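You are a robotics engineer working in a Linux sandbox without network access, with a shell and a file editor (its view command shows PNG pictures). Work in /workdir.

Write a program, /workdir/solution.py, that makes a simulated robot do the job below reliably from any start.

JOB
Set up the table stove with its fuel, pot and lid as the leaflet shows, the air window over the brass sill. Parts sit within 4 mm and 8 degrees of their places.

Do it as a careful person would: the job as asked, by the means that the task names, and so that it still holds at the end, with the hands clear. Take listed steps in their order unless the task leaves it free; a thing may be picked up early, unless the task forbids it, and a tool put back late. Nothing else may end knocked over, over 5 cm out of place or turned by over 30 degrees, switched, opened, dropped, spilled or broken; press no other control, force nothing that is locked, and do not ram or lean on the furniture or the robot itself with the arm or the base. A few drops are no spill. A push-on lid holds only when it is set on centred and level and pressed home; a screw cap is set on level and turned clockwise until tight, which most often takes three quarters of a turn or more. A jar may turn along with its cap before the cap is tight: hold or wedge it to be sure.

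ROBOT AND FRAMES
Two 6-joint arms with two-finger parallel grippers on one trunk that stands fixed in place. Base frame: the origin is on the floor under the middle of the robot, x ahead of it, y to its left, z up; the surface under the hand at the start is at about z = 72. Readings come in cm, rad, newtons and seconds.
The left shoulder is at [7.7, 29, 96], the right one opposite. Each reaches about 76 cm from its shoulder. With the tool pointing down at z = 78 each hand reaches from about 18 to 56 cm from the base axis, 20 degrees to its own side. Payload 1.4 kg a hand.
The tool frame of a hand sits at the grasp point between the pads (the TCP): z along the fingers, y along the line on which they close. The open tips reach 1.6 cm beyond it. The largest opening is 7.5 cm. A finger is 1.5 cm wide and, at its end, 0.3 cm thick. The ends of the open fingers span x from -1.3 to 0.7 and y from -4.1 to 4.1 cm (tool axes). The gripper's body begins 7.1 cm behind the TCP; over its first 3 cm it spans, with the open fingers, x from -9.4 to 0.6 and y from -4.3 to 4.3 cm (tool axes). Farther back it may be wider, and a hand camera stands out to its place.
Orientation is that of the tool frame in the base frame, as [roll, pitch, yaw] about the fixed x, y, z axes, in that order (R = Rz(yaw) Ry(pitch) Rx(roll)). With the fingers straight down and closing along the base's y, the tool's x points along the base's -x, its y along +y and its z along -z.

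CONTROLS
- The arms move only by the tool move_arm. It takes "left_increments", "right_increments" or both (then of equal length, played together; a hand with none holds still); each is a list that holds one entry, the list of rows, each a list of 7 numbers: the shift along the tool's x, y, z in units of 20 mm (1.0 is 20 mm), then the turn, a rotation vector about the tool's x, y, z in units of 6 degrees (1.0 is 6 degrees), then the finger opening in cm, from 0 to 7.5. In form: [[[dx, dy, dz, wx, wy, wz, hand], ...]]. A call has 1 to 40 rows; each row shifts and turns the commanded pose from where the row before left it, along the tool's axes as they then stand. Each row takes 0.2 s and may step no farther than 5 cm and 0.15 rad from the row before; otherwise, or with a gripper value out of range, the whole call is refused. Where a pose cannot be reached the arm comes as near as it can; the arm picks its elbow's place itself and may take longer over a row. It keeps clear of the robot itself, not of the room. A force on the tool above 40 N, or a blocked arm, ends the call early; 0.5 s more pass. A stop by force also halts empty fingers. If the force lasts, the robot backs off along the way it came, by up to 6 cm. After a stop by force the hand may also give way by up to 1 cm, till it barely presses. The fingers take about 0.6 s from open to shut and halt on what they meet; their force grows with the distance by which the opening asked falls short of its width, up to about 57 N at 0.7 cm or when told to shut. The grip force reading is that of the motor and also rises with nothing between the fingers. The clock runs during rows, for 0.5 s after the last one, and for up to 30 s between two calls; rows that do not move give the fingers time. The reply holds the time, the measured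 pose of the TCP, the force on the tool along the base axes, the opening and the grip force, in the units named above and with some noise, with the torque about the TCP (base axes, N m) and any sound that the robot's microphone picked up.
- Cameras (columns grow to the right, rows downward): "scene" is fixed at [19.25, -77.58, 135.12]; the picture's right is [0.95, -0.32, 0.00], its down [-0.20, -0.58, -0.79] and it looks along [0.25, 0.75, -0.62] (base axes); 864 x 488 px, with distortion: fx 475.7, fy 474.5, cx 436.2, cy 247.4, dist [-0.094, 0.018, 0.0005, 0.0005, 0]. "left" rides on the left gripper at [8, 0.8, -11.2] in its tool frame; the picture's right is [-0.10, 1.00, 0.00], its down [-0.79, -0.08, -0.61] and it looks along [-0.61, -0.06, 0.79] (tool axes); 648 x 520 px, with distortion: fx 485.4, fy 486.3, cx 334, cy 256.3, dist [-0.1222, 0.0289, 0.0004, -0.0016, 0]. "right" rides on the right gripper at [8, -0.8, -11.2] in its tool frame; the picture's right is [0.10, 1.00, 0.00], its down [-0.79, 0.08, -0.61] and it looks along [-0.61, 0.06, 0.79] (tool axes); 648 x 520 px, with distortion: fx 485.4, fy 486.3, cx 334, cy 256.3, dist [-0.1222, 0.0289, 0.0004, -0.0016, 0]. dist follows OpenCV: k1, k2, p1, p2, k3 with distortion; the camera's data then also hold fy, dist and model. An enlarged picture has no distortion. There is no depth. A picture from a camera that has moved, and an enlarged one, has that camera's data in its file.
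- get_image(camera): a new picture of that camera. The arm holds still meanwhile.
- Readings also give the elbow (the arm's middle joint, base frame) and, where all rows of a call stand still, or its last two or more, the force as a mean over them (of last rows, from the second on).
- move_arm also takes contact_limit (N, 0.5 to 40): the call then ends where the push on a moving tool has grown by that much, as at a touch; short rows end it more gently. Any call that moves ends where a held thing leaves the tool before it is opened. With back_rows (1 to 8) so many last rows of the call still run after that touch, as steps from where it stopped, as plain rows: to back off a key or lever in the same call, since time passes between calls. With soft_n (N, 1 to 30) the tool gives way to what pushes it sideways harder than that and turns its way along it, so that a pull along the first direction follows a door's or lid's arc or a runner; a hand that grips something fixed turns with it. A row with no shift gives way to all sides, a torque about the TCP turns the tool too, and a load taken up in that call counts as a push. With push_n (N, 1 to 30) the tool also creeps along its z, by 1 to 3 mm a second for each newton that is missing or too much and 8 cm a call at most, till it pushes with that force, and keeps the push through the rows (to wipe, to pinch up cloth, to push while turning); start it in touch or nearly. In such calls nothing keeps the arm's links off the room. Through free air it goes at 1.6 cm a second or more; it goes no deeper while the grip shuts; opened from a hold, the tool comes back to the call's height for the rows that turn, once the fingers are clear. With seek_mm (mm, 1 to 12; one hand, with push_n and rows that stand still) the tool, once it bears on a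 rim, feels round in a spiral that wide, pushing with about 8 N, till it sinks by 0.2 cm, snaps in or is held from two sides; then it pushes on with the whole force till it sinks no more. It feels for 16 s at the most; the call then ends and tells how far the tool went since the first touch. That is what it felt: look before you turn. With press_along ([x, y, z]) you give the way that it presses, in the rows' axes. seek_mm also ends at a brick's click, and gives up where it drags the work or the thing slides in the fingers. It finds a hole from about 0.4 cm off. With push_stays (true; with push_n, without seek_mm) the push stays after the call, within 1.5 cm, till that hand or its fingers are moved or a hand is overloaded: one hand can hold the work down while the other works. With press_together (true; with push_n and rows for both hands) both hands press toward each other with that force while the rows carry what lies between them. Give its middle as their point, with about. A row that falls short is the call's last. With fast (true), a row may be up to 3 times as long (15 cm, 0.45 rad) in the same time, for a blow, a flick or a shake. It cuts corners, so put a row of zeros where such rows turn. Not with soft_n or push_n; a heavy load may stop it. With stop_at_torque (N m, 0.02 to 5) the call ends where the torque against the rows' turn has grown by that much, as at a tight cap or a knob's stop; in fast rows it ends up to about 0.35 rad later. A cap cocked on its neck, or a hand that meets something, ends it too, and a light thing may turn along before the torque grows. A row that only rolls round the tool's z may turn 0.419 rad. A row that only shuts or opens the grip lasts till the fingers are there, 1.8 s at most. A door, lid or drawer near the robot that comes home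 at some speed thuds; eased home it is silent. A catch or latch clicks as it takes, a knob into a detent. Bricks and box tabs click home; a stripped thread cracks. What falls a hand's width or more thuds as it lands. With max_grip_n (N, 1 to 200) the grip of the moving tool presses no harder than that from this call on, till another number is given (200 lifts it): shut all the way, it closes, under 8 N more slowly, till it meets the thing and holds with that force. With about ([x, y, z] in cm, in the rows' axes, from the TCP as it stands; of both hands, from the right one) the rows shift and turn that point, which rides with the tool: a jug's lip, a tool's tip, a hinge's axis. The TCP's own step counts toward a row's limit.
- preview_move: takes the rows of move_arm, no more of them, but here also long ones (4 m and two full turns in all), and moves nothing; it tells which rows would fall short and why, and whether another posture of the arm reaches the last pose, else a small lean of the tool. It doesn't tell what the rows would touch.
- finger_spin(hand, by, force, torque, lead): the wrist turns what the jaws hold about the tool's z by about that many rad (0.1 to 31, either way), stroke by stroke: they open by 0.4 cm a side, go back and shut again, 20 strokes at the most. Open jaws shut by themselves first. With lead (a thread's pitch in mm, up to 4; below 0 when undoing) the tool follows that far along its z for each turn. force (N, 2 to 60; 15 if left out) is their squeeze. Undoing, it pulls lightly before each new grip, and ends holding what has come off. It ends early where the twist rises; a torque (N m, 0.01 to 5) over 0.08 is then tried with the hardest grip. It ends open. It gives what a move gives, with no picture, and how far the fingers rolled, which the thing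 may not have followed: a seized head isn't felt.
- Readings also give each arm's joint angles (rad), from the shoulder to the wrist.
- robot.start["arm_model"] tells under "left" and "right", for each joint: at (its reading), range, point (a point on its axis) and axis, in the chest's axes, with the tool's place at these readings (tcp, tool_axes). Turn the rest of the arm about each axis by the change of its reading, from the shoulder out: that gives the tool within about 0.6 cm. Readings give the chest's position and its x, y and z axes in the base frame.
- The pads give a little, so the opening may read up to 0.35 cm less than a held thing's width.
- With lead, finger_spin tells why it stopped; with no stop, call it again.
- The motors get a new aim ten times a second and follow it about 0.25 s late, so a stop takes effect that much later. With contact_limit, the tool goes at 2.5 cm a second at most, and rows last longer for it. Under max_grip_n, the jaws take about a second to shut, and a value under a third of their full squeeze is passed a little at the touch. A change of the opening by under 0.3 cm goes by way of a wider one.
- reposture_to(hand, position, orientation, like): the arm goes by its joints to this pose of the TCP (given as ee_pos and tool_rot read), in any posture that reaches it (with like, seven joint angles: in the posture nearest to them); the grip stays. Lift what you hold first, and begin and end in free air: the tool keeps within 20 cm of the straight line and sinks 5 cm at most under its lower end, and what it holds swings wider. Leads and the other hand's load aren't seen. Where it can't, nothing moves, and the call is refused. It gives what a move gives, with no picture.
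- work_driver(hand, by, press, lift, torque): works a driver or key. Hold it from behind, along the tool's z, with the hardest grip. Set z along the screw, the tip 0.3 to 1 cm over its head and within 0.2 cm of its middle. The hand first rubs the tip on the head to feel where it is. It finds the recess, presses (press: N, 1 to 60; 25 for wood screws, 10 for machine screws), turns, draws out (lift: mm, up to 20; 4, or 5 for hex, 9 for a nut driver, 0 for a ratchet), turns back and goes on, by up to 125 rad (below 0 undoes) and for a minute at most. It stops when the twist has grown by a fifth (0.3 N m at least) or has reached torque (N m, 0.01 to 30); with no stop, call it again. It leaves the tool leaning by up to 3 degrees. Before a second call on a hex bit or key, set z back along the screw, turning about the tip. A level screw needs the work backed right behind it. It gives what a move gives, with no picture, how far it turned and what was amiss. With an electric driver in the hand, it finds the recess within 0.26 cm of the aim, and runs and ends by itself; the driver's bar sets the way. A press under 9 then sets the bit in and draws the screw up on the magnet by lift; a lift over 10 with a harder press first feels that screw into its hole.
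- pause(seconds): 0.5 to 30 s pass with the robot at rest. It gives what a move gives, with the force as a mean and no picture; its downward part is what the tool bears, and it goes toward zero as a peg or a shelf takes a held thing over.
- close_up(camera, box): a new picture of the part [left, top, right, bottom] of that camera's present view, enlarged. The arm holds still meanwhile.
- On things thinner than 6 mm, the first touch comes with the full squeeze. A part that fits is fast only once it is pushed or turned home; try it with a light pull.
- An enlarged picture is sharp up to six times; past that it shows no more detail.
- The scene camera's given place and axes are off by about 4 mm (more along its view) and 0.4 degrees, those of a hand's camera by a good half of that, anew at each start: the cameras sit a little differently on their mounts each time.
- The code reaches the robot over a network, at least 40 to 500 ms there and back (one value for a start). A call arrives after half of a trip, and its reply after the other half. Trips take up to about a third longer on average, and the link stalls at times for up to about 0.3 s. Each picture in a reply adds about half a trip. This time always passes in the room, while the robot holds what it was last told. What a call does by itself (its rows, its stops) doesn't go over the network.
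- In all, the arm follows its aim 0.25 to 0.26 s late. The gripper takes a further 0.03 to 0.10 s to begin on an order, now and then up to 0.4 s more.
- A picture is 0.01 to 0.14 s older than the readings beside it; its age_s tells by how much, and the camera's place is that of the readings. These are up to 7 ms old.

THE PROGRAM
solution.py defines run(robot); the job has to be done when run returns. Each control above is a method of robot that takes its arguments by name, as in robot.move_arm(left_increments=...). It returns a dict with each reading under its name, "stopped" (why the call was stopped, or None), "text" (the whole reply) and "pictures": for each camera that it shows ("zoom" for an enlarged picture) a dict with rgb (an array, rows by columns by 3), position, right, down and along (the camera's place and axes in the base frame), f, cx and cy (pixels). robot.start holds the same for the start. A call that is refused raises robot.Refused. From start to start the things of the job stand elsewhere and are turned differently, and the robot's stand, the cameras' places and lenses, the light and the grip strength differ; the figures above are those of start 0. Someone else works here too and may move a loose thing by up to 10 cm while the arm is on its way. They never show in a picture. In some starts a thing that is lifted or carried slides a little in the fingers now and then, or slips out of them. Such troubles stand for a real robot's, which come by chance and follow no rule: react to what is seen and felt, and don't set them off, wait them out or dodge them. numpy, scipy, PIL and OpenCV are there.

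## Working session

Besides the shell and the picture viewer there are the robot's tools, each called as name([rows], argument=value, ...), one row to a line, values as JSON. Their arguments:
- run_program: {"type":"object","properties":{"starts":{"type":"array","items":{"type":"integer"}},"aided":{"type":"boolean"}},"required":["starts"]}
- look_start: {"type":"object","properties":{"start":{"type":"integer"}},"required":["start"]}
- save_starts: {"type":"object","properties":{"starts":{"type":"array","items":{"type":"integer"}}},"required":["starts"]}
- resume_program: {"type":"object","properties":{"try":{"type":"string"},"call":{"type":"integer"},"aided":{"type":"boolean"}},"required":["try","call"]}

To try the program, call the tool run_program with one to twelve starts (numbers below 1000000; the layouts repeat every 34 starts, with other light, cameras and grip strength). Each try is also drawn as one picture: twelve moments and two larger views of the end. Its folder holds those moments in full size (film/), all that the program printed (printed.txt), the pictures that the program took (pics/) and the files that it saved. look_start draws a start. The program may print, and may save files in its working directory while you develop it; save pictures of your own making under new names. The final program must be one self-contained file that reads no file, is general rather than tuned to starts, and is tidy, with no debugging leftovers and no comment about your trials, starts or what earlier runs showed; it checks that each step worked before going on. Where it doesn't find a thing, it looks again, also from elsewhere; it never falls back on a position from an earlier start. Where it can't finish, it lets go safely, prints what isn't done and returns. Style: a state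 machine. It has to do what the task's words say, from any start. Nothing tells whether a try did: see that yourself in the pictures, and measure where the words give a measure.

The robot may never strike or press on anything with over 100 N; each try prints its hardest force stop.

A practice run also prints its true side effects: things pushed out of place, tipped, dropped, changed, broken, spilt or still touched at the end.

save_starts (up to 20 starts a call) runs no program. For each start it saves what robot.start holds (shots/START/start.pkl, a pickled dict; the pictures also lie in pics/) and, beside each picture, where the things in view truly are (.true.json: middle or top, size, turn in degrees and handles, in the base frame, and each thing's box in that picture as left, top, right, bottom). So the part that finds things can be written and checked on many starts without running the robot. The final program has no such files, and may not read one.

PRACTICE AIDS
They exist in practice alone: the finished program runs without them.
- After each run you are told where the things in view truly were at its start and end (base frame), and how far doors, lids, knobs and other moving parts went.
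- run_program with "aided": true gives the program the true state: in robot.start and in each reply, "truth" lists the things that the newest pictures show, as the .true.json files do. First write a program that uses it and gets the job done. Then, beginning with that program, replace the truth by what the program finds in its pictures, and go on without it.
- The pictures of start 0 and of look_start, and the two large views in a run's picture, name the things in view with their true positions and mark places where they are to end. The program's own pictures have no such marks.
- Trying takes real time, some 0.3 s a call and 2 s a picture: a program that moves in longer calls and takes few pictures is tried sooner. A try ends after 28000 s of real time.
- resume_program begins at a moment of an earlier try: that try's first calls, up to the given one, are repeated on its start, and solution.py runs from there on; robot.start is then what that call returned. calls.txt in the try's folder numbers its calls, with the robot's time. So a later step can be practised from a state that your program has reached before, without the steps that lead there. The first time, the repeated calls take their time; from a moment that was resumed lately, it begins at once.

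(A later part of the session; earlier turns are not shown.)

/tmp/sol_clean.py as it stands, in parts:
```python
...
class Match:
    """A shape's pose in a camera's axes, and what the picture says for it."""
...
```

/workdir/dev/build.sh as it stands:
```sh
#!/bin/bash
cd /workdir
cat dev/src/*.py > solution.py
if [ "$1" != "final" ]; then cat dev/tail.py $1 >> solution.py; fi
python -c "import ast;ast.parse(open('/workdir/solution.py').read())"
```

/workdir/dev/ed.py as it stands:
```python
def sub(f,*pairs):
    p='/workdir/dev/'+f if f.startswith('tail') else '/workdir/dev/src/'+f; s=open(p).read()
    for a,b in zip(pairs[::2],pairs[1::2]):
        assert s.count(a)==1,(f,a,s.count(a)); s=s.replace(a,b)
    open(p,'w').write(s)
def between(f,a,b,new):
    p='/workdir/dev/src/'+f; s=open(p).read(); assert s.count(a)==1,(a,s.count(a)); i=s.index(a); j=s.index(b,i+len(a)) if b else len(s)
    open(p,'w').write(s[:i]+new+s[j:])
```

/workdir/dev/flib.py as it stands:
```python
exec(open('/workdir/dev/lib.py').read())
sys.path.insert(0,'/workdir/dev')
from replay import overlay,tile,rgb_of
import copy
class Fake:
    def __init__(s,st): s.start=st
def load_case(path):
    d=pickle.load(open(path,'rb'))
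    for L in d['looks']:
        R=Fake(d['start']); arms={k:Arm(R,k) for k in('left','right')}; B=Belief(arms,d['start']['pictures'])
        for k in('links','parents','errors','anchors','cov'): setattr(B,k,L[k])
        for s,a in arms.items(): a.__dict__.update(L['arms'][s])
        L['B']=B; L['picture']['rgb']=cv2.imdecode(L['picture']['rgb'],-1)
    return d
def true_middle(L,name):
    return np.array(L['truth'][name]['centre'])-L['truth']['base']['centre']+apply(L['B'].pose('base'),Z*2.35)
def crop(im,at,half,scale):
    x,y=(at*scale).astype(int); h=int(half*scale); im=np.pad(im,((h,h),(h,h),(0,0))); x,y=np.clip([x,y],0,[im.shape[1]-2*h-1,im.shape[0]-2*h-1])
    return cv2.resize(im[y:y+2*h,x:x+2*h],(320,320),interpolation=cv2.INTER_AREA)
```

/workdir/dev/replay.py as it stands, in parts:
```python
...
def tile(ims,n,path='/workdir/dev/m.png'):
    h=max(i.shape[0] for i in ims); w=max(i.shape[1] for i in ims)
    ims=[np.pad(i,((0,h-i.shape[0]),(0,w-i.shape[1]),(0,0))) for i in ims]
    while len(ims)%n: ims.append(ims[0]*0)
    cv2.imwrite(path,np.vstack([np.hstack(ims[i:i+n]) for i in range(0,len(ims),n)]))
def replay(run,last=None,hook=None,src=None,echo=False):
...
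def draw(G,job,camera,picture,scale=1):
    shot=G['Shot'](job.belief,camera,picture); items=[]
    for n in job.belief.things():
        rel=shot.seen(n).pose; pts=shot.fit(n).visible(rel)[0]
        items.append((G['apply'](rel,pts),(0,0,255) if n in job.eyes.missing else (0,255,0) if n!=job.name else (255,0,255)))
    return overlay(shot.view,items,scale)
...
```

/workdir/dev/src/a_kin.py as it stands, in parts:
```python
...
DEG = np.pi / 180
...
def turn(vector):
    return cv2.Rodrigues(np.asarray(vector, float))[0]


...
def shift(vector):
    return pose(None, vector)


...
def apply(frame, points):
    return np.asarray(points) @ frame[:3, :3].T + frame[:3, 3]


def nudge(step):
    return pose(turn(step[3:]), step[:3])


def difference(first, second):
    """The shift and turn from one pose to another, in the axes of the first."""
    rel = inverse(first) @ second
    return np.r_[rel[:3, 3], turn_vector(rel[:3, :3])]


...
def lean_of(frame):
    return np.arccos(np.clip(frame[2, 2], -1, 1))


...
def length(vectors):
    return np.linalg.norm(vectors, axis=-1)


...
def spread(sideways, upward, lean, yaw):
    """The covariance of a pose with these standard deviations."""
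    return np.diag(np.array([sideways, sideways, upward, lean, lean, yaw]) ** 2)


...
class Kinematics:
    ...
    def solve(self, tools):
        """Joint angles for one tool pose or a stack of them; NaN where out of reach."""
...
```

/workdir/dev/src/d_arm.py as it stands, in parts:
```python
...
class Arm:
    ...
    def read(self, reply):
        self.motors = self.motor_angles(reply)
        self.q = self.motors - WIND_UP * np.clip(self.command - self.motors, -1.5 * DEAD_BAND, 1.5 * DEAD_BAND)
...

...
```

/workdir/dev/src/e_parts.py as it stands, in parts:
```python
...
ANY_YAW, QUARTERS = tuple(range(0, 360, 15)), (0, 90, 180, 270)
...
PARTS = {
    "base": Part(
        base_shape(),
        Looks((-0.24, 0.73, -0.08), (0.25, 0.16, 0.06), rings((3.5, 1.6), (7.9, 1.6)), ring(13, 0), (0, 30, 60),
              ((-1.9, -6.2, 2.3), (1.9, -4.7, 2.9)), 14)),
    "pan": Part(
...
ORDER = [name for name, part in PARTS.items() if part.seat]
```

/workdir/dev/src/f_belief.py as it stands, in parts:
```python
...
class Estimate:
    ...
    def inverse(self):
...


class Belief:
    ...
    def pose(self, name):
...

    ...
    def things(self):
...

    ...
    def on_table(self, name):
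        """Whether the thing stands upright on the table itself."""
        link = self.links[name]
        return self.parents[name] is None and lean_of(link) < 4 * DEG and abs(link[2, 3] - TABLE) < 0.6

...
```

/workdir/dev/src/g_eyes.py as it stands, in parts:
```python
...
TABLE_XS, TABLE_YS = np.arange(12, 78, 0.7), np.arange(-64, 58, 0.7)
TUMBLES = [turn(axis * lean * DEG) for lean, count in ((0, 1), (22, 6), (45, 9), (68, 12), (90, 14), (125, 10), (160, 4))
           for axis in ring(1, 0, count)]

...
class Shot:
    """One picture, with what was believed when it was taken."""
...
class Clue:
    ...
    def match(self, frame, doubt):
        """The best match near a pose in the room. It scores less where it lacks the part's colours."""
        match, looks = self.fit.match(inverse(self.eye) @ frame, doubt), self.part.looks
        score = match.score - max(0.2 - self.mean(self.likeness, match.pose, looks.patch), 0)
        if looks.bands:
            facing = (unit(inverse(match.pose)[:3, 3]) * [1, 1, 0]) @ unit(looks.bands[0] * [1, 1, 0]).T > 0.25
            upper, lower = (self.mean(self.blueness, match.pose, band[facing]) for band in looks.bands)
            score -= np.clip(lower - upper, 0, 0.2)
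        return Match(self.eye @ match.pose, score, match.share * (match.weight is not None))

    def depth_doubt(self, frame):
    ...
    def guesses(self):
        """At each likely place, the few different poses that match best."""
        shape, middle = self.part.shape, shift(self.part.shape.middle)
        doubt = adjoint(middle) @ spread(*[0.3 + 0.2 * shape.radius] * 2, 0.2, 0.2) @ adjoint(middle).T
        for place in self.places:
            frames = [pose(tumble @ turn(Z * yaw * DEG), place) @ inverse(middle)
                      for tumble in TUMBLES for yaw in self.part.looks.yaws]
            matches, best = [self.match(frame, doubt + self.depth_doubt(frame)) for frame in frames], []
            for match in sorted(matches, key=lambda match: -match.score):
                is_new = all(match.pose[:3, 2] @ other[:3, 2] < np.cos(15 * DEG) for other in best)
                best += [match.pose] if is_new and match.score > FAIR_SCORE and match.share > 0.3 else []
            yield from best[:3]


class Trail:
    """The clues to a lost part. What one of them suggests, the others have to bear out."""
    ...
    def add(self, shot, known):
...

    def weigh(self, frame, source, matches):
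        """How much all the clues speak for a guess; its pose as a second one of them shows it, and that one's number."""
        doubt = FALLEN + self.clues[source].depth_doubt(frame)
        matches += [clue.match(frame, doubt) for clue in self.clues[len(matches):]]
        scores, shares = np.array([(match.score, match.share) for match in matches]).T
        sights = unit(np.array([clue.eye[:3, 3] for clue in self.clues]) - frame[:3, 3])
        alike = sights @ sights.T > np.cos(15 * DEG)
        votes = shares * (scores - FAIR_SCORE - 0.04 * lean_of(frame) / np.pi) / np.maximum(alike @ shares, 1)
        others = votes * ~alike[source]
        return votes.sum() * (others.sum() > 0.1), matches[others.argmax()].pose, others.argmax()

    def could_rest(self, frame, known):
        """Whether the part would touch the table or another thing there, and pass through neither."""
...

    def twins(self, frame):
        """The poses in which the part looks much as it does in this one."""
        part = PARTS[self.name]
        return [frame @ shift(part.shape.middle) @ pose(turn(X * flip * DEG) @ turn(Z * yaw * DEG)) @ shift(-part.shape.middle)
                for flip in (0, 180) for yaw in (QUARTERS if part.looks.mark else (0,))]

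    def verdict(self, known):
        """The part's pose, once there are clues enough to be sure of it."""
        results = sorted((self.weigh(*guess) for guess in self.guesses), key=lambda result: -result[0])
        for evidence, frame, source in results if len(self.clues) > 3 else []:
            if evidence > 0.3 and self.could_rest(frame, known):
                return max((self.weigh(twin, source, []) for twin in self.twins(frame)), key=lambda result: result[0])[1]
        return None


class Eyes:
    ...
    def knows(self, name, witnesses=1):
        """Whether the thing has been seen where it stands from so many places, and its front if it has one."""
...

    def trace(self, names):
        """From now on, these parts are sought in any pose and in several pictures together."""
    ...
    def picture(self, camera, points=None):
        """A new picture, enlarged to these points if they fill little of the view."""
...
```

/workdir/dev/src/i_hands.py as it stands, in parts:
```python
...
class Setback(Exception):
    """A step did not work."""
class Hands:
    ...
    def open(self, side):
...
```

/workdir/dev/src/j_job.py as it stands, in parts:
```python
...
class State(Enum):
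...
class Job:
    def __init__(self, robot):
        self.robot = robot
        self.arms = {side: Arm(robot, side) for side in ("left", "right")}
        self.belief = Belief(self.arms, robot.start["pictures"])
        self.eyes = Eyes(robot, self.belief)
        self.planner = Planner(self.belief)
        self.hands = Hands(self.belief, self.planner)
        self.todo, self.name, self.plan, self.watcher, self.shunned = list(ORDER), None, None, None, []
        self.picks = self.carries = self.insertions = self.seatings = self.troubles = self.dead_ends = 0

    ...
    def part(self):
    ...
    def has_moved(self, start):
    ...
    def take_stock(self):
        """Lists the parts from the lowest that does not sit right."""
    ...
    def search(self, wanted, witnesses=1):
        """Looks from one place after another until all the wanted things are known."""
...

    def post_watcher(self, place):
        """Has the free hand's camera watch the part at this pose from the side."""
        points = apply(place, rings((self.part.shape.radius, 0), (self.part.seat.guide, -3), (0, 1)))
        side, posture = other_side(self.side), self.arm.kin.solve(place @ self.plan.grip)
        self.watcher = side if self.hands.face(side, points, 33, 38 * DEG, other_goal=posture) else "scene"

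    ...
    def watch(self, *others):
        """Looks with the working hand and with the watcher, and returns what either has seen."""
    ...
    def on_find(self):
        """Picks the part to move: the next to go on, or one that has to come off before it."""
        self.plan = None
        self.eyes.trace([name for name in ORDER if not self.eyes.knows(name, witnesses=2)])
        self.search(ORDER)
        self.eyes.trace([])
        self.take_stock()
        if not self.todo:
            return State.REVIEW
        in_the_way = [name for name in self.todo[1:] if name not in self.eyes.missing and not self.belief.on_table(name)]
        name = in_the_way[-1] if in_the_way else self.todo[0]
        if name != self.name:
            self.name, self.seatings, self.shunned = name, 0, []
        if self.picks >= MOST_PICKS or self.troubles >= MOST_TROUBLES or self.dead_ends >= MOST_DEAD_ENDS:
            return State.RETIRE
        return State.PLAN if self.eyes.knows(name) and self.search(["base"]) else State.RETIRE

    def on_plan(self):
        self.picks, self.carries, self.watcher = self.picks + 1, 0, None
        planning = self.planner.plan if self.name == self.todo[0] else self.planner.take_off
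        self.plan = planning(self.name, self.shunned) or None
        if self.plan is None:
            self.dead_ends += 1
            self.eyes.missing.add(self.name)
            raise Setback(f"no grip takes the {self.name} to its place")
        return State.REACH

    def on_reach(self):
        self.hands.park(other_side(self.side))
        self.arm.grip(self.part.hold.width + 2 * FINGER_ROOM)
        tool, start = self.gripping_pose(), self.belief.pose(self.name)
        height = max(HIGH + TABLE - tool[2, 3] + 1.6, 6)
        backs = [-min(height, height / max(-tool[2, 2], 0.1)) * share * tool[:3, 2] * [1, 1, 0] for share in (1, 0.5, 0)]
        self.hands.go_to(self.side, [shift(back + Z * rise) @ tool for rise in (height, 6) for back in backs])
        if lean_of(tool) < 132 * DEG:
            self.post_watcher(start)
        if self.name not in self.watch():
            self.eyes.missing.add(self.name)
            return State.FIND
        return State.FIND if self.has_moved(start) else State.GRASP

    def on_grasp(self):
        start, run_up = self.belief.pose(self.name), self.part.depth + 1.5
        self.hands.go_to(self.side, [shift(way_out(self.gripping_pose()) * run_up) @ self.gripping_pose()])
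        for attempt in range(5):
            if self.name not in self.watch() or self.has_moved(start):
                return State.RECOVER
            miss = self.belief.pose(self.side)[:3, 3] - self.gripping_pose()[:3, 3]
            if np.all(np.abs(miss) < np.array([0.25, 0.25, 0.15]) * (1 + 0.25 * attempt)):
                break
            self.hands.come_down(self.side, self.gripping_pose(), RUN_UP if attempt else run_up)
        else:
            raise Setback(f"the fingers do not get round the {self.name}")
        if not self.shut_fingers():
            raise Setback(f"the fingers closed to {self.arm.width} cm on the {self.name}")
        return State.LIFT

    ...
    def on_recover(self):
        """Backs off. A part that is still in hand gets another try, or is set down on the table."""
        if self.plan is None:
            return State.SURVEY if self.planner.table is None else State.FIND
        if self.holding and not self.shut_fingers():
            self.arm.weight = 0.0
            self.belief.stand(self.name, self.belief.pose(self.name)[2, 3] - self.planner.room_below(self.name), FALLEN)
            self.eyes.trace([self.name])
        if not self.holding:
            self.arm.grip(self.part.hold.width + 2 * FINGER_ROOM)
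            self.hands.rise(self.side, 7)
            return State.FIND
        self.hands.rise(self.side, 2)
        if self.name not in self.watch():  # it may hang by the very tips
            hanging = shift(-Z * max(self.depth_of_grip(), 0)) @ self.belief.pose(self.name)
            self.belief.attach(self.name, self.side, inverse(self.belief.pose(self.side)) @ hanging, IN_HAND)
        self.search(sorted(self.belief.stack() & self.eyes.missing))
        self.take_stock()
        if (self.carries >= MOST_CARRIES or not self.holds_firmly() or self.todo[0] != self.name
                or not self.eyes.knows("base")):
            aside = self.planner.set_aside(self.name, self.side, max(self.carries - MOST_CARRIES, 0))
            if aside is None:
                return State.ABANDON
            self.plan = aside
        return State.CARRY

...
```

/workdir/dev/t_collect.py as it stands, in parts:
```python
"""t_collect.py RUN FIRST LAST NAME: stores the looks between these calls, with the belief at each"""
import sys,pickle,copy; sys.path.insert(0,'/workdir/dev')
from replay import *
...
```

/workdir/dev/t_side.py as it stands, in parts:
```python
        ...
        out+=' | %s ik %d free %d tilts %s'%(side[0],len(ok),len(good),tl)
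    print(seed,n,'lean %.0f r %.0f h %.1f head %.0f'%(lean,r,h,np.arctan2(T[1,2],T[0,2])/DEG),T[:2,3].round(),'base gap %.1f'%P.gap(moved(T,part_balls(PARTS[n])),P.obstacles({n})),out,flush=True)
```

```bash
cd /workdir; python dev/summ.py 021 | cut -c1-420; cut -c1-200 runs/021_start14/log.txt
```

```text
021_start0 wa su fi
  pan@11 t30: pl[r 0.49  t30] re gr1 li ca al2 lo(0.08 -0.02) rel ch(0.08 -0.02) fi
  cup@43 t104: pl[l 1.17  t35] re gr1 li ca al5 lo(0.02 0.03) rel ch(0.02 0.03) fi
  tablet@78 t193: pl[l 0.86  t35] re gr1 li ca !!DROP tablet at 7.3 from axis, height 8.3!! !!LANDED [('tablet', [55.6, 8.5, 73.9], 90)]!! !!Interrupted injected drop!! RECOVER fi pl[l 21.45 RELAY t90] re gr RECOVER fi pl[l 22.77 RELAY t90] re gr RECOVER fi pl[l 22.89 RELAY t90] re gr RECOVER fi pl[l 22.92 RELAY t90] re gr RECOVER fi pl[l 22.94 RELAY t90] re gr1 RECOVER fi pl[l 23.28 RELAY t90] re gr1 RECOVER fi pl[l
021_start14 wa su fi
  pan@11 t28: pl[r 0.33  t25] re gr RECOVER fi pl !!Setback no grip takes the pan to its place!! RECOVER fi pl !!Setback no grip takes the pan to its place!! RECOVER fi end
021_start3 wa su fi
  pan@11 t29: pl[r 2.37  t20] re gr1 li ca al5 lo(0.02 -0.09) rel ch(0.02 -0.09) fi
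  cup@49 t110: pl[l 0.55  t20] re gr1 li ca !!DROP cup at 4.2 from axis, height 7.1!! !!LANDED [('cup', [44.7, -1.3, 75.6], 21)]!! !!Interrupted injected drop!! RECOVER fi pl[r 1.62  t35] re gr1 li ca al2 lo(0.14 -0.03) rel ch(0.14 -0.03) fi
  tablet@108 t273: pl[l 3.09  t15] re gr1 li ca !!DROP tablet at 0.1 from axis, height 8.8!! !!LANDED [('tablet', [41.9, -6.1, 78.6], 0)]!! !!Interrupted injected drop!! RECOVER fi pl[r 0.16  t20] re gr1 li ca al5 lo(0.09 0.00) rel ch(0.09 0.00) fi
  stove@168 t441: pl[l 0.39  t20] re gr1 li ca !!DROP stove at 5.7 from axis, height 10.2!! !!LANDED [('stove', [41.3, 9.0, 78.0], 90)]!! !!Interrupted injected drop!! RECOVER fi pl !!Setback no grip takes the stove to its place!! RECOVER fi pl !!Setback no grip takes the stove to its place!! RECOVER fi end
021_start9 wa su fi
  pan@11 t28: pl[r 0.17  t20] re gr2 li ca al3 lo(0.04 -0.05) rel ch(0.04 -0.05) fi
  cup@46 t100: pl[r 2.09  t20] re gr1 li ca al6 lo(0.06 0.04) rel ch(0.06 0.04) fi
  tablet@82 t181: pl[r 0.68  t35] re gr2 li ca !!DROP tablet at 7.3 from axis, height 7.8!! !!LANDED [('tablet', [46.6, -3.3, 75.3], 19)]!! !!Interrupted injected drop!! RECOVER fi pl[r 1.76  t25] re gr2 li ca al3 lo(0.03 -0.01) rel ch(0.03 -0.01) fi
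  stove@146 t358: pl[l 2.06 RELAY t20] re gr2 li ca al3 lo(0.16 0.64) rel ch(0.16 0.64) fi pl[r 0.50  t25] re gr1 li ca !!DROP stove at 8.6 from axis, height 10.0!! !!LANDED [('stove', [46.4, -0.6, 77.7], 13)]!! !!Interrupted injected drop!! RECOVER fi pl[r 0.64  t30] re gr1 li ca al3 lo(0.09 0.05) rel ch(0.09 0.05) fi
  trivet@254 t716: pl[r 0.64  t20] re gr1 li ca !!DROP trivet at 5.0 from axis, height 12.0!! !!LANDED [('trivet', [45.2, -9.8, 82.6], 0)]!! !!Interrupted injected drop!! RECOVER fi pl[r 1.06 RELAY t20] re gr1 li ca al3 lo(0.11 0.64) rel ch(0.11 0.64) fi pl[r 0.32  t20] re gr1 li ca al3 lo(0.08 0.06) rel ch(0.08 0.06) fi
  pot@342 t983: pl[r 0.23  t20] re gr1 li ca al5 lo(0.14 -0.01) rel ch(0.14 -0.01) fi
  lid@377 t1057: pl[r 0.89  t25] re gr1 li ca !!DROP lid at 16.2 from axis, height 16.9!! !!LANDED [('lid', [41.7, -22.6, 74.7], 8)]!! !!Interrupted injected drop!! RECOVER fi pl[r 0.70  t25] re gr1 li ca al2 lo(0.08 0.12) rel ch(0.08 0.12) fi re end
  victims {'trivet', 'lid', 'pot', 'cup', 'tablet', 'pan'}
WAKE [] call 0 t=0 real=0
   look 0 left f485 tr0.68/0.7 ta0.67/0.6 pa0.57/0.7 ba0.55/0.8 st0.52/1.0 cu0.49/1.0 missing ['leaflet', 'lid', 'pot'] 
   look 0 right f485 ba0.57/0.9 st0.51/0.4 tr0.60/0.9 li0.48/0.6 missing ['leaflet', 'pot'] 
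   look 0 scene f582 ba0.48/0.8 st0.57/0.5 li0.53/0.5 tr0.49/1.0 cu0.53/1.0 ta0.74/1.0 le0.64/1.0 po0.53/0.5  
SURVEY [] call 0 t=0 real=11
   look 9 scene f582 ba0.51/1.0 st0.59/1.0 po0.60/1.0 li0.53/1.0 tr0.50/1.0 pa0.57/1.0 cu0.50/1.0 ta0.74/1.0 le0.65/1.0  
   look 10 left f485 ba0.55/0.6 st0.62/0.4 po0.56/0.2 tr0.68/0.3 pa0.48/1.0 cu0.43/1.0 ta0.53/1.0  
   look 11 right f485 ba0.60/0.5 st0.66/0.3 po0.56/1.0 li0.57/1.0 tr0.58/0.8  
  base [ 46.3 -10.2 -98.1] pan [32.1 15.8 -0. ] cup [39.6 28.8 -0. ] tablet [31.9 28.5  0. ] stove [  49.3   13.7 -131. ] trivet [28.5 -3.6 -1.6] pot [ 52.3 -29.5  -0. ] lid [ 29.9 -32.8  40.9] leafle
FIND [] call 11 t=28 real=47
PLAN ['pan'] call 11 t=28 real=47
  plan right cost 0.33 final True tilt 25 goal [ 46.26 -10.24  73.6 ] lean 0
REACH ['pan'] call 11 t=28 real=48
   look 14 right f485 st0.64/0.5 pa0.52/1.0 cu0.49/0.6 ta0.61/0.8  
GRASP ['pan'] call 14 t=38 real=60
   look 16 right f485 cu0.51/0.7 ta0.59/0.6 pa0.57/0.5  
  width 4.5
RECOVER ['pan'] call 16 t=42 real=67
  holding False seated True goal [ 46.26 -10.24  73.6 ]
FIND ['pan'] call 18 t=48 real=73
   look 21 left f485 ba0.56/0.8 st0.54/0.7 po0.66/0.3 li0.53/0.6 tr0.65/1.0 cu0.57/0.3 missing ['pan'] 
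   look 25 right f485 st0.57/0.7 tr0.61/0.9 cu0.53/1.0 ta0.57/1.0 missing ['pan'] 
   look 26 scene f582 ba0.50/0.6 st0.59/1.0 po0.43/0.4 li0.50/0.9 tr0.47/1.0 cu0.49/1.0 ta0.73/1.0 le0.63/1.0 missing ['pan'] 
   look 29 left f485 ba0.56/0.9 st0.59/0.8 po0.63/0.5 li0.57/0.3 tr0.64/0.7  
PLAN ['pan'] call 29 t=108 real=166
  !! Setback no grip takes the pan to its place 
RECOVER ['pan'] call 29 t=108 real=172
FIND ['pan'] call 29 t=108 real=172
   look 31 left f485 ba0.56/0.8 st0.52/0.8 po0.65/0.5 li0.54/0.8 tr0.63/1.0 missing ['pan'] 
   look 34 right f485 st0.56/0.7 tr0.61/0.8 cu0.54/1.0 ta0.60/1.0 missing ['pan'] 
   look 35 scene f582 ba0.51/0.6 st0.59/1.0 po0.41/0.3 li0.51/0.9 tr0.47/1.0 cu0.48/1.0 ta0.74/1.0 le0.63/1.0 missing ['pan'] 
   look 38 left f485 ba0.56/0.9 st0.61/0.7 po0.65/0.5 li0.56/0.3 tr0.65/0.8  
PLAN ['pan'] call 38 t=178 real=267
  !! Setback no grip takes the pan to its place 
RECOVER ['pan'] call 38 t=178 real=273
FIND ['pan'] call 38 t=178 real=273
   look 40 left f485 ba0.57/0.8 st0.54/0.7 po0.64/0.4 li0.53/0.7 tr0.65/1.0 missing ['pan'] 
   look 43 right f485 st0.56/0.7 tr0.62/0.8 cu0.54/1.0 ta0.59/1.0 missing ['pan'] 
   look 44 scene f582 ba0.51/0.6 st0.59/1.0 po0.40/0.3 li0.50/0.9 tr0.47/1.0 cu0.47/1.0 ta0.74/1.0 le0.63/1.0 missing ['pan'] 
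   look 47 left f485 ba0.55/0.9 st0.61/0.7 po0.65/0.4 li0.60/0.3 tr0.66/0.8  
RETIRE ['pan'] call 47 t=244 real=364
```

```bash
cd /workdir; export OMP_NUM_THREADS=1 OPENBLAS_NUM_THREADS=1; cat > /tmp/r.py <<'E'
import sys; sys.path.insert(0,'/workdir/dev')
from replay import *
ims=[]
def hook(G,job,rec,camera,picture):
    c=len(rec.log)-1; B=job.belief
    if c>=14:
        print(c,'pan',B.pose('pan')[:3,3].round(1),'lean %.0f'%(G['lean_of'](B.pose('pan'))*57.3),rec.truth['pan']['centre'],'pan' in job.eyes.missing)
        im=draw(G,job,camera,picture,.65); cv2.putText(im,'%d %s'%(c,camera),(8,22),0,.7,(255,255,0),2); ims.append(im)
    if c==29:
        pass
G,job,rec=replay('021_start14',29,hook)
tile(ims,3)
E
timeout 500 python /tmp/r.py; (timeout 400 python dev/t_collect.py 021_start14 18 38 pan >/dev/null &)
```

```text
14 pan [32.  15.7 72. ] lean 0 [31.7, 16.4, 72.9] False
16 pan [36.4  7.3 72. ] lean 0 [36.2, 8.1, 72.9] False
21 pan [36.5  7.2 72. ] lean 0 [36.2, 8.1, 72.9] True
25 pan [36.5  7.2 72. ] lean 0 [36.2, 8.1, 72.9] True
26 pan [36.5  7.2 72. ] lean 0 [36.2, 8.1, 72.9] True
29 pan [36.5  7.2 73.1] lean 179 [36.2, 8.1, 72.9] False
Trouble in PLAN: no grip takes the pan to its place
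stop: end
```

View /workdir/dev/m.png

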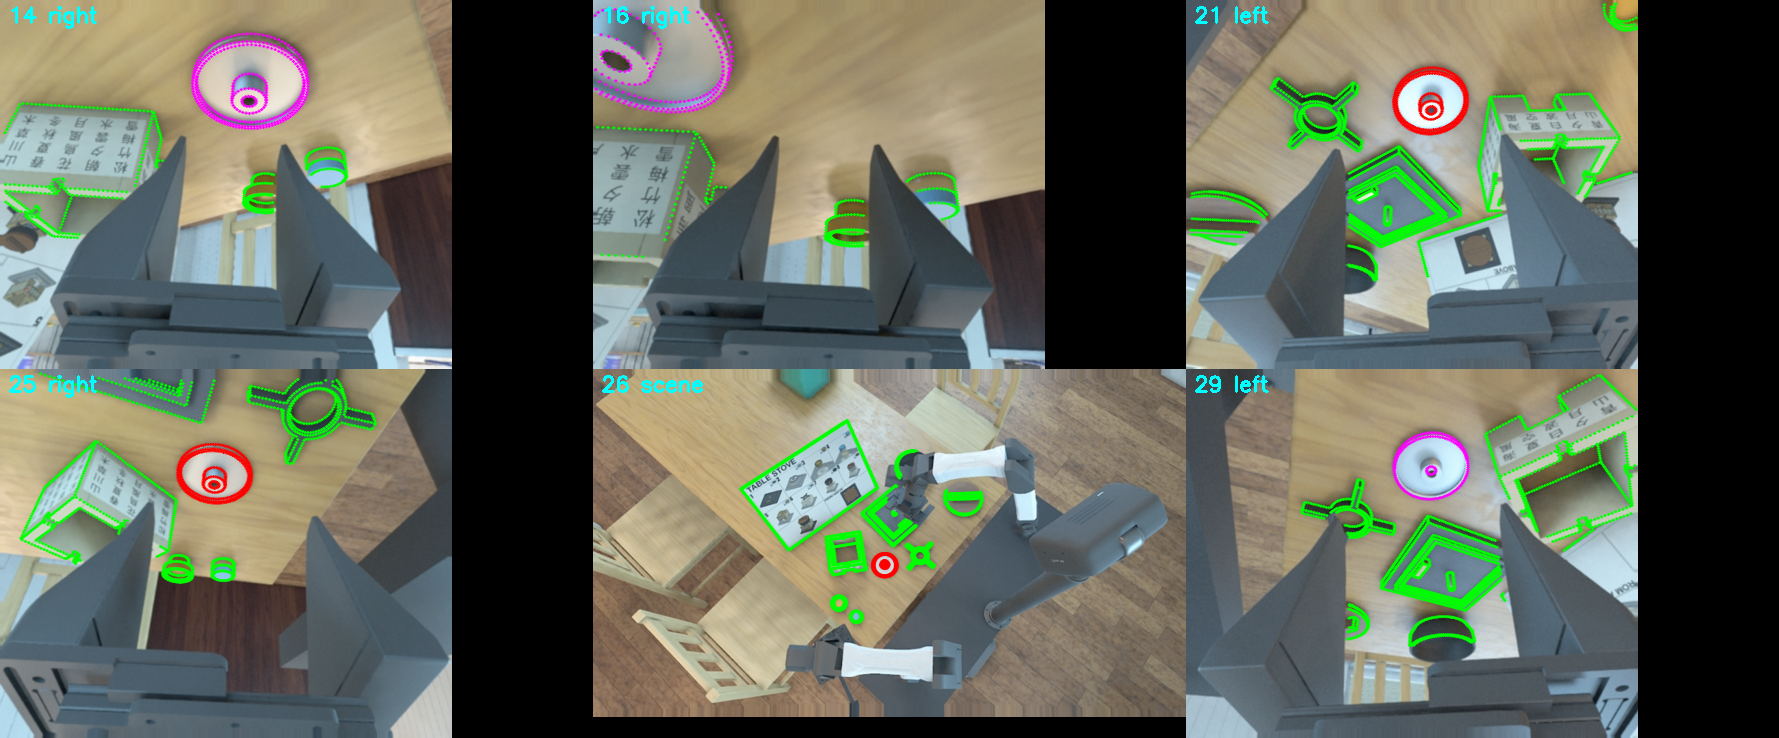

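```bash
cd /workdir; export OMP_NUM_THREADS=1 OPENBLAS_NUM_THREADS=1; cat > dev/t_collect2.py <<'E'
"""t_collect2.py RUN LAST: stores each traced sequence of looks (and the survey), with the belief at each"""
import sys,pickle,copy; sys.path.insert(0,'/workdir/dev')
from replay import *
run,last=sys.argv[1],int(sys.argv[2]); state=dict(cur=None,prev=set(),survey=[])
def save(job,rec,name,looks,tag=''): pickle.dump(dict(start=rec.start,table=job.planner.table,name=name,looks=looks),open(f'/workdir/dev/fallen/{run}_{name}_{tag or looks[0]["call"]}.pkl','wb'))
def hook(G,job,rec,camera,picture):
    B=job.belief; call=len(rec.log)-1; now=set(getattr(job.eyes,'trails',()))
    look=lambda: copy.deepcopy(dict(call=call,camera=camera,picture={**picture,'rgb':cv2.imencode('.png',picture['rgb'])[1]},links=B.links,parents=B.parents,errors=B.errors,anchors=B.anchors,cov=B.cov,
          arms={s:{k:v for k,v in a.__dict__.items() if k not in('robot','kin')} for s,a in job.arms.items()},truth=rec.truth,missing=job.eyes.missing))
    if job.name is None and 'base' in B.links: state['survey'].append(look()); save(job,rec,'all',state['survey'],'survey')
    if now or state['prev']:
        if not state['prev']: state['cur']=(sorted(now)[0],[])
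        state['cur'][1].append(look()); save(job,rec,*state['cur'])
    state['prev']=now
replay(run,last,hook)
E
(for a in "020_start6 99" "021_start0 130" "020_start5 251" ; do timeout 1500 python dev/t_collect2.py $a; done >/dev/null 2>&1 &) ; (for a in "021_start3 80" "021_start9 400"; do timeout 2000 python dev/t_collect2.py $a; done >/dev/null 2>&1 &)
sed -n '/DROP tablet/,$p' runs/021_start0/log.txt | cut -c1-170 | head -70
```

```text
  !! DROP tablet at 7.3 from axis, height 8.3
  !! LANDED [('tablet', [55.6, 8.5, 73.9], 90)]
  !! Interrupted injected drop 
RECOVER ['tablet'] call 93 t=237 real=368
  holding False seated True goal [54.46 -3.38 77.34]
FIND ['tablet'] call 96 t=247 real=377
   look 99 left f485 ba0.63/0.8 st0.69/0.8 po0.65/0.5 li0.71/0.2 tr0.71/0.8 pa0.52/0.5 cu0.55/1.0 le0.61/0.3 missing ['tablet'] 
   look 103 right f485 ba0.61/0.5 st0.62/1.0 pa0.63/0.5 cu0.48/1.0 missing ['tablet'] 
   look 104 scene f476 ba0.54/0.8 st0.43/0.3 po0.59/1.0 li0.49/1.0 tr0.53/1.0 pa0.55/0.5 cu0.52/1.0 le0.62/1.0 missing ['tablet'] 
   look 107 left f485 ba0.60/0.8 st0.61/0.5 po0.65/0.9 li0.56/0.5 tr0.67/1.0 pa0.55/0.5 cu0.56/1.0 le0.59/0.2  
PLAN ['tablet'] call 107 t=290 real=434
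  plan left cost 21.45 final False tilt 90 goal [43.31 25.84 73.89] lean 88
REACH ['tablet'] call 107 t=290 real=442
   look 110 left f485 ba0.66/0.5 st0.70/0.3 pa0.60/0.4 cu0.61/1.0 ta0.75/0.4  
GRASP ['tablet'] call 110 t=305 real=454
   look 112 left f485 ba0.58/0.2 st0.67/0.3  
  width 5.67
RECOVER ['tablet'] call 112 t=309 real=460
  holding False seated False goal [43.31 25.84 73.89]
FIND ['tablet'] call 114 t=316 real=466
PLAN ['tablet'] call 114 t=316 real=466
  plan left cost 22.77 final False tilt 90 goal [41.5 12.3 73.9] lean 89
REACH ['tablet'] call 114 t=316 real=474
   look 117 left f485 ba0.65/0.5 st0.67/0.3 pa0.56/0.4 cu0.63/1.0 ta0.77/0.4  
GRASP ['tablet'] call 117 t=328 real=485
   look 119 left f485 ba0.57/0.2 st0.67/0.3  
  width 5.67
RECOVER ['tablet'] call 119 t=332 real=490
  holding False seated False goal [41.5 12.3 73.9]
FIND ['tablet'] call 121 t=339 real=495
PLAN ['tablet'] call 121 t=339 real=495
  plan left cost 22.89 final False tilt 90 goal [41.5 12.3 73.9] lean 89
REACH ['tablet'] call 121 t=339 real=503
   look 124 left f485 ba0.65/0.5 st0.68/0.3 pa0.58/0.4 cu0.62/0.9 ta0.76/0.4  
GRASP ['tablet'] call 124 t=351 real=516
   look 126 left f485 ba0.57/0.2 st0.66/0.3  
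  width 5.67
RECOVER ['tablet'] call 126 t=355 real=521
  holding False seated False goal [41.5 12.3 73.9]
FIND ['tablet'] call 128 t=362 real=526
PLAN ['tablet'] call 128 t=362 real=526
  plan left cost 22.92 final False tilt 90 goal [41.5 12.3 73.9] lean 89
REACH ['tablet'] call 128 t=362 real=535
   look 131 left f485 ba0.66/0.5 st0.67/0.3 pa0.58/0.4 cu0.61/1.0 ta0.76/0.4  
GRASP ['tablet'] call 131 t=374 real=545
   look 133 left f485 ba0.57/0.2 st0.66/0.3  
  width 5.67
RECOVER ['tablet'] call 133 t=378 real=551
  holding False seated False goal [41.5 12.3 73.9]
FIND ['tablet'] call 135 t=385 real=556
PLAN ['tablet'] call 135 t=385 real=556
  plan left cost 22.94 final False tilt 90 goal [41.5 12.3 73.9] lean 89
REACH ['tablet'] call 135 t=385 real=564
   look 138 left f485 ba0.65/0.5 st0.69/0.3 pa0.59/0.4 cu0.63/1.0 ta0.77/0.4  
GRASP ['tablet'] call 138 t=398 real=576
   look 140 left f485 st0.63/0.3 ta0.74/0.2  
   down miss [ 0.02 -0.03  0.12]
   look 142 left f485 st0.60/0.3  
  width 5.67
RECOVER ['tablet'] call 142 t=407 real=586
  holding False seated False goal [41.5 12.3 73.9]
FIND ['tablet'] call 144 t=414 real=593
PLAN ['tablet'] call 144 t=414 real=593
  plan left cost 23.28 final False tilt 90 goal [41.5 12.3 73.9] lean 89
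REACH ['tablet'] call 144 t=414 real=601
   look 147 left f485 ba0.64/0.5 st0.69/0.3 pa0.58/0.4 cu0.63/1.0 ta0.75/0.4  
GRASP ['tablet'] call 147 t=427 real=614
   look 149 left f485 ba0.59/0.2 st0.64/0.4 ta0.76/0.2  
   down miss [-0.15 -0.03  0.07]
   look 151 left f485 st0.59/0.3  
```

```bash
cd /workdir; export OMP_NUM_THREADS=1 OPENBLAS_NUM_THREADS=1; sleep 420; ls dev/fallen; pgrep -af t_collect
```

```text
019_start0_tablet_103.pkl
019_start3_cup_70.pkl
019_start5_pot_204.pkl
019_start6_pan_28.pkl
020_start0_tablet_98.pkl
020_start3_stove_192.pkl
020_start5_all_survey.pkl
020_start5_pan_24.pkl
020_start5_pot_242.pkl
020_start6_all_survey.pkl
020_start6_cup_91.pkl
020_start6_pan_31.pkl
021_start0_all_survey.pkl
021_start0_tablet_99.pkl
021_start14_pan_18.pkl
021_start3_all_survey.pkl
021_start3_cup_70.pkl
021_start9_all_survey.pkl
021_start9_lid_398.pkl
021_start9_stove_201.pkl
021_start9_tablet_105.pkl
021_start9_trivet_274.pkl
```

```bash
cd /workdir; export OMP_NUM_THREADS=1 OPENBLAS_NUM_THREADS=1; python - <<'E'
exec(open('/workdir/dev/ed.py').read())
sub('g_eyes.py','''TUMBLES = [turn(axis * lean * DEG) for lean, count in ((0, 1), (22, 6), (45, 9), (68, 12), (90, 14), (125, 10), (160, 4))
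           for axis in ring(1, 0, count)]''','''TUMBLES = {0: 1, 22: 6, 45: 9, 68: 12, 90: 14, 125: 10, 160: 4}  # leans (degrees), each tried in so many directions''',
'''            frames = [pose(tumble @ turn(Z * yaw * DEG), place) @ inverse(middle)
                      for tumble in TUMBLES for yaw in self.part.looks.yaws]
''','''            frames = [pose(turn(axis * lean * DEG) @ turn(Z * yaw * DEG), place) @ inverse(middle)
                      for lean, count in TUMBLES.items() if lean <= max(90, self.part.hold.tilts[1])
                      for axis in ring(1, 0, count) for yaw in self.part.looks.yaws]
''')
between('g_eyes.py','''        part = PARTS[self.name]
        return [frame @ shift''','''    def verdict''','''        part, middle = PARTS[self.name], shift(PARTS[self.name].shape.middle)
        if not part.looks.mark and not part.looks.bands:
            return [frame]
        return [frame @ middle @ pose(turn(X * flip) @ turn(Z * yaw * DEG)) @ inverse(middle)
                for flip in (0, np.pi) for yaw in (QUARTERS if part.looks.mark else [0])]

''')
E
dev/build.sh; cat > dev/t_f6.py <<'E'
exec(open('/workdir/dev/flib.py').read())
files=sorted(sum((glob.glob('/workdir/dev/fallen/*%s*.pkl'%a) for a in sys.argv[2:]),[]))
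for f in files[int(sys.argv[1])::2]:
  d=load_case(f)
  for n in ORDER if d['name']=='all' else [d['name']]:
    tr=Trail(None,n); t0=time.time(); T=None; Ls=d['looks'] if d['name']!='all' else d['looks'][::-1]
    for i,L in enumerate(Ls[:6]):
        s=Shot(L['B'],L['camera'],L['picture']); known=set(L['B'].things())-{n}-L['missing']
        tr.belief=L["B"]; tr.add(s,known); T=tr.verdict(known)
        if T is not None: break
    tm=true_middle(L,n); out=[]
    for e,U,_ in sorted((tr.weigh(*g) for g in tr.guesses),key=lambda r:-r[0]):
        if len(out)<3 and e>0 and tr.could_rest(U,known) and all(U[:3,2]@V[:3,2]<.985 or length(U[:3,3]-V[:3,3])>1.5 for _,V in out): out.append((e,U))
    print(os.path.basename(f)[:-4],n,'true',L['truth'][n]['tilt'],'views',i+1,'%.0fs'%(time.time()-t0),'NONE' if T is None else '=> e%.1f t%.0f'%(length(apply(T,PARTS[n].shape.middle)-tm),lean_of(T)/DEG),'   ',' | '.join('%.2f e%.1f t%.0f'%(e,length(apply(U,PARTS[n].shape.middle)-tm),lean_of(U)/DEG) for e,U in out),flush=True)
E
(timeout 1700 python dev/t_f6.py 0 _pan_ _cup_ _tablet_ _stove_ _trivet_ _pot_ _lid_ survey > /tmp/a.txt 2>&1 &); (timeout 1700 python dev/t_f6.py 1 _pan_ _cup_ _tablet_ _stove_ _trivet_ _pot_ _lid_ survey > /tmp/b.txt 2>&1 &); sleep 570; cat /tmp/a.txt /tmp/b.txt
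```

```text
019_start0_tablet_103 tablet true 90 views 4 17s => e0.1 t89     0.81 e0.3 t87 | 0.31 e0.5 t59
019_start5_pot_204 pot true 53 views 4 24s => e0.2 t54     0.65 e0.4 t54
020_start0_tablet_98 tablet true 180 views 4 13s => e0.6 t179     0.93 e0.3 t179 | 0.39 e0.4 t6
020_start5_all_survey pan true 0 views 6 36s NONE     0.29 e0.7 t1
020_start5_all_survey cup true 0 views 6 28s NONE     0.22 e0.6 t0
020_start5_all_survey tablet true 0 views 4 3s => e1.3 t13     0.52 e1.2 t11
020_start5_all_survey stove true 0 views 4 85s => e0.6 t0     0.53 e0.7 t0
020_start5_all_survey trivet true 0 views 4 46s => e0.5 t2     0.72 e0.4 t1
020_start5_all_survey pot true 0 views 4 17s => e1.0 t0     0.56 e0.3 t1
020_start5_all_survey lid true 0 views 4 142s => e0.7 t0     0.53 e0.8 t0
020_start5_pot_242 pot true 53 views 4 25s => e0.6 t53     0.67 e0.5 t54
020_start6_cup_91 cup true 67 views 4 34s => e0.3 t67     0.39 e0.3 t66
021_start0_all_survey pan true 0 views 4 26s => e0.2 t1     0.39 e0.2 t1
021_start0_all_survey cup true 0 views 4 18s => e0.4 t1     0.36 e0.3 t3
021_start0_all_survey tablet true 0 views 4 9s => e0.5 t3     0.57 e0.3 t2
019_start3_cup_70 cup true 9 views 4 25s => e0.4 t9     0.70 e0.3 t9
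019_start6_pan_28 pan true 17 views 4 34s => e0.1 t16     0.72 e0.2 t17
020_start3_stove_192 stove true 90 views 4 88s => e0.3 t90     0.43 e0.3 t91 | 0.42 e0.5 t89
020_start5_pan_24 pan true 0 views 4 26s => e0.5 t0     0.69 e0.7 t0
020_start6_all_survey pan true 0 views 4 33s => e0.1 t1     0.43 e0.4 t0
020_start6_all_survey cup true 0 views 4 31s => e0.3 t5     0.38 e0.5 t0
020_start6_all_survey tablet true 0 views 4 14s => e0.1 t1     0.59 e0.7 t2
020_start6_all_survey stove true 0 views 4 113s => e0.2 t1     0.37 e0.5 t0
020_start6_all_survey trivet true 0 views 5 125s => e0.3 t0     0.41 e0.2 t1 | 0.31 e10.1 t62
020_start6_all_survey pot true 0 views 4 26s => e0.3 t0     0.57 e0.4 t0
```

```bash
cd /workdir; export OMP_NUM_THREADS=1 OPENBLAS_NUM_THREADS=1; sleep 120; tail -n +16 /tmp/a.txt; tail -n +11 /tmp/b.txt; pkill -f t_f6; python - <<'E'
exec(open('/workdir/dev/ed.py').read())
sub('g_eyes.py','''        return Match(self.eye @ match.pose, score, match.share * (match.weight is not None))
''','''        return Match(self.eye @ match.pose, score, match.share * (match.weight is not None), match.weight)
''','"""How much all the clues speak for a guess; its pose as a second one of them shows it, and that one\'s number."""','"""How much all the clues speak for a guess, and its pose as they show it together."""',
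'''        others = votes * ~alike[source]
        return votes.sum() * (others.sum() > 0.1), matches[others.argmax()].pose, others.argmax()
''','''        firmness, pull = np.linalg.inv(doubt), np.zeros(6)
        for match in itertools.compress(matches, votes > 0):
            weight = np.linalg.solve(np.eye(6) + match.weight @ VIEW_ERROR, match.weight) * match.share
            firmness, pull = firmness + weight, pull + weight @ difference(frame, match.pose)
        borne_out = votes[~alike[source]].sum() > 0.1
        return votes.sum() * borne_out, frame @ nudge(np.linalg.solve(firmness, pull)), source
''','''TUMBLES = {''','''VIEW_ERROR = spread(0.3, 0.3, 0.02, 0.02)
TUMBLES = {''')
sub('f_belief.py','''        link = self.links[name]
        return self.parents[name] is None and lean_of(link)''','''        link = self.links.get(name, np.eye(4))
        return self.parents.get(name) is None and lean_of(link)''')
sub('j_job.py','''        self.eyes.trace([name for name in ORDER if not self.eyes.knows(name, witnesses=2)])
        self.search(ORDER)
        self.eyes.trace([])
        self.take_stock()
''','''        self.find_lost()
        self.take_stock()
''','''    def post_watcher(self, place):''','''    def find_lost(self):
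        """A part that is gone from the table for the first time is sought upright first; others may lie anyhow."""
        for _ in range(2):
            lost = {name for name in ORDER if not self.eyes.knows(name, witnesses=2)}
            self.eyes.trace({name for name in lost if name in self.lost_before or not self.belief.on_table(name)})
            self.lost_before |= lost
            self.search(ORDER, witnesses=2)
        self.eyes.trace([])

    def post_watcher(self, place):''','''            self.eyes.trace([self.name])
''','''            self.eyes.missing.add(self.name)
            self.lost_before.add(self.name)
''','''        self.todo, self.name, self.plan, self.watcher, self.shunned = list(ORDER), None, None, None, []
''','''        self.todo, self.name, self.plan, self.watcher = list(ORDER), None, None, None
        self.shunned, self.lost_before = [], set()
''','''        if lean_of(tool) < 132 * DEG:
''','''        if lean_of(tool) < 132 * DEG or lean_of(start) > 45 * DEG or self.shunned:
''','''            if self.name not in self.watch() or self.has_moved(start):
                return State.RECOVER
''','''            seen = self.watch()
            if self.name in self.eyes.missing or self.has_moved(start):
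                return State.RECOVER
            if self.name not in seen:
                raise Setback(f"the {self.name} is not in view")
''')
E
dev/build.sh; (timeout 1700 python dev/t_f6.py 0 _pan_ _cup_ _tablet_ _stove_ _trivet_ _pot_ _lid_ > /tmp/a.txt 2>&1 &); (timeout 1700 python dev/t_f6.py 1 _pan_ _cup_ _tablet_ _stove_ _trivet_ _pot_ _lid_ > /tmp/b.txt 2>&1 &); sleep 400; cat /tmp/a.txt /tmp/b.txt
```

```text
021_start0_all_survey stove true 0 views 6 150s => e0.6 t0     0.62 e0.3 t0
021_start0_all_survey trivet true 0 views 5 90s => e0.1 t0     0.57 e0.2 t0 | 0.22 e24.5 t46
021_start0_all_survey pot true 0 views 4 9s => e0.9 t2     0.59 e0.6 t0
021_start0_all_survey lid true 0 views 4 143s => e0.9 t1     0.34 e0.4 t0
020_start6_all_survey lid true 0 views 4 201s => e0.3 t1     0.40 e0.3 t1
020_start6_pan_31 pan true 17 views 4 36s => e0.0 t17     0.59 e0.1 t17 | 0.42 e31.1 t44
021_start0_tablet_99 tablet true 90 views 4 10s => e0.2 t88     0.48 e0.2 t89
021_start3_all_survey pan true 0 views 4 18s => e1.3 t5     0.30 e0.4 t1
021_start3_all_survey cup true 0 views 6 33s NONE     0.28 e0.7 t1
021_start3_all_survey tablet true 0 views 4 6s => e1.0 t10     0.64 e0.6 t4 | 0.64 e1.0 t10 | 0.41 e1.1 t27
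021_start3_all_survey stove true 0 views 4 64s => e0.4 t0     0.41 e0.3 t0
019_start0_tablet_103 tablet true 90 views 4 17s => e0.1 t89     0.81 e0.1 t89 | 0.31 e0.4 t54
019_start5_pot_204 pot true 53 views 4 21s => e0.3 t53     0.65 e0.3 t53
020_start0_tablet_98 tablet true 180 views 4 12s => e0.3 t179     0.93 e0.3 t179 | 0.39 e0.2 t3
020_start5_pan_24 pan true 0 views 4 27s => e0.6 t1     0.69 e0.6 t0
020_start6_cup_91 cup true 67 views 4 31s => e0.2 t67     0.39 e0.1 t68
021_start0_tablet_99 tablet true 90 views 4 10s => e0.1 t88     0.48 e0.1 t88
021_start3_cup_70 cup true 21 views 4 25s => e0.2 t21     0.76 e0.2 t21
021_start9_stove_201 stove true 13 views 4 82s => e0.2 t13     1.02 e0.2 t13
021_start9_trivet_274 trivet true 0 views 4 62s => e0.2 t0     0.91 e0.2 t0 | 0.01 e23.6 t89
019_start3_cup_70 cup true 9 views 4 24s => e0.4 t9     0.70 e0.3 t9
019_start6_pan_28 pan true 17 views 4 31s => e0.1 t16     0.72 e0.1 t16
020_start3_stove_192 stove true 90 views 4 95s => e0.3 t90     0.43 e0.3 t90 | 0.42 e0.3 t89
020_start5_pot_242 pot true 53 views 4 25s => e0.5 t53     0.67 e0.5 t53 | 0.27 e0.6 t65
020_start6_pan_31 pan true 17 views 4 36s => e0.1 t17     0.59 e0.1 t17 | 0.42 e31.2 t41
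021_start14_pan_18 pan true 0 views 4 28s => e0.5 t1     0.67 e0.5 t1
021_start9_lid_398 lid true 8 views 2 61s NONE     0.51 e0.3 t8
021_start9_tablet_105 tablet true 19 views 4 13s => e0.1 t18     1.03 e0.1 t18
```

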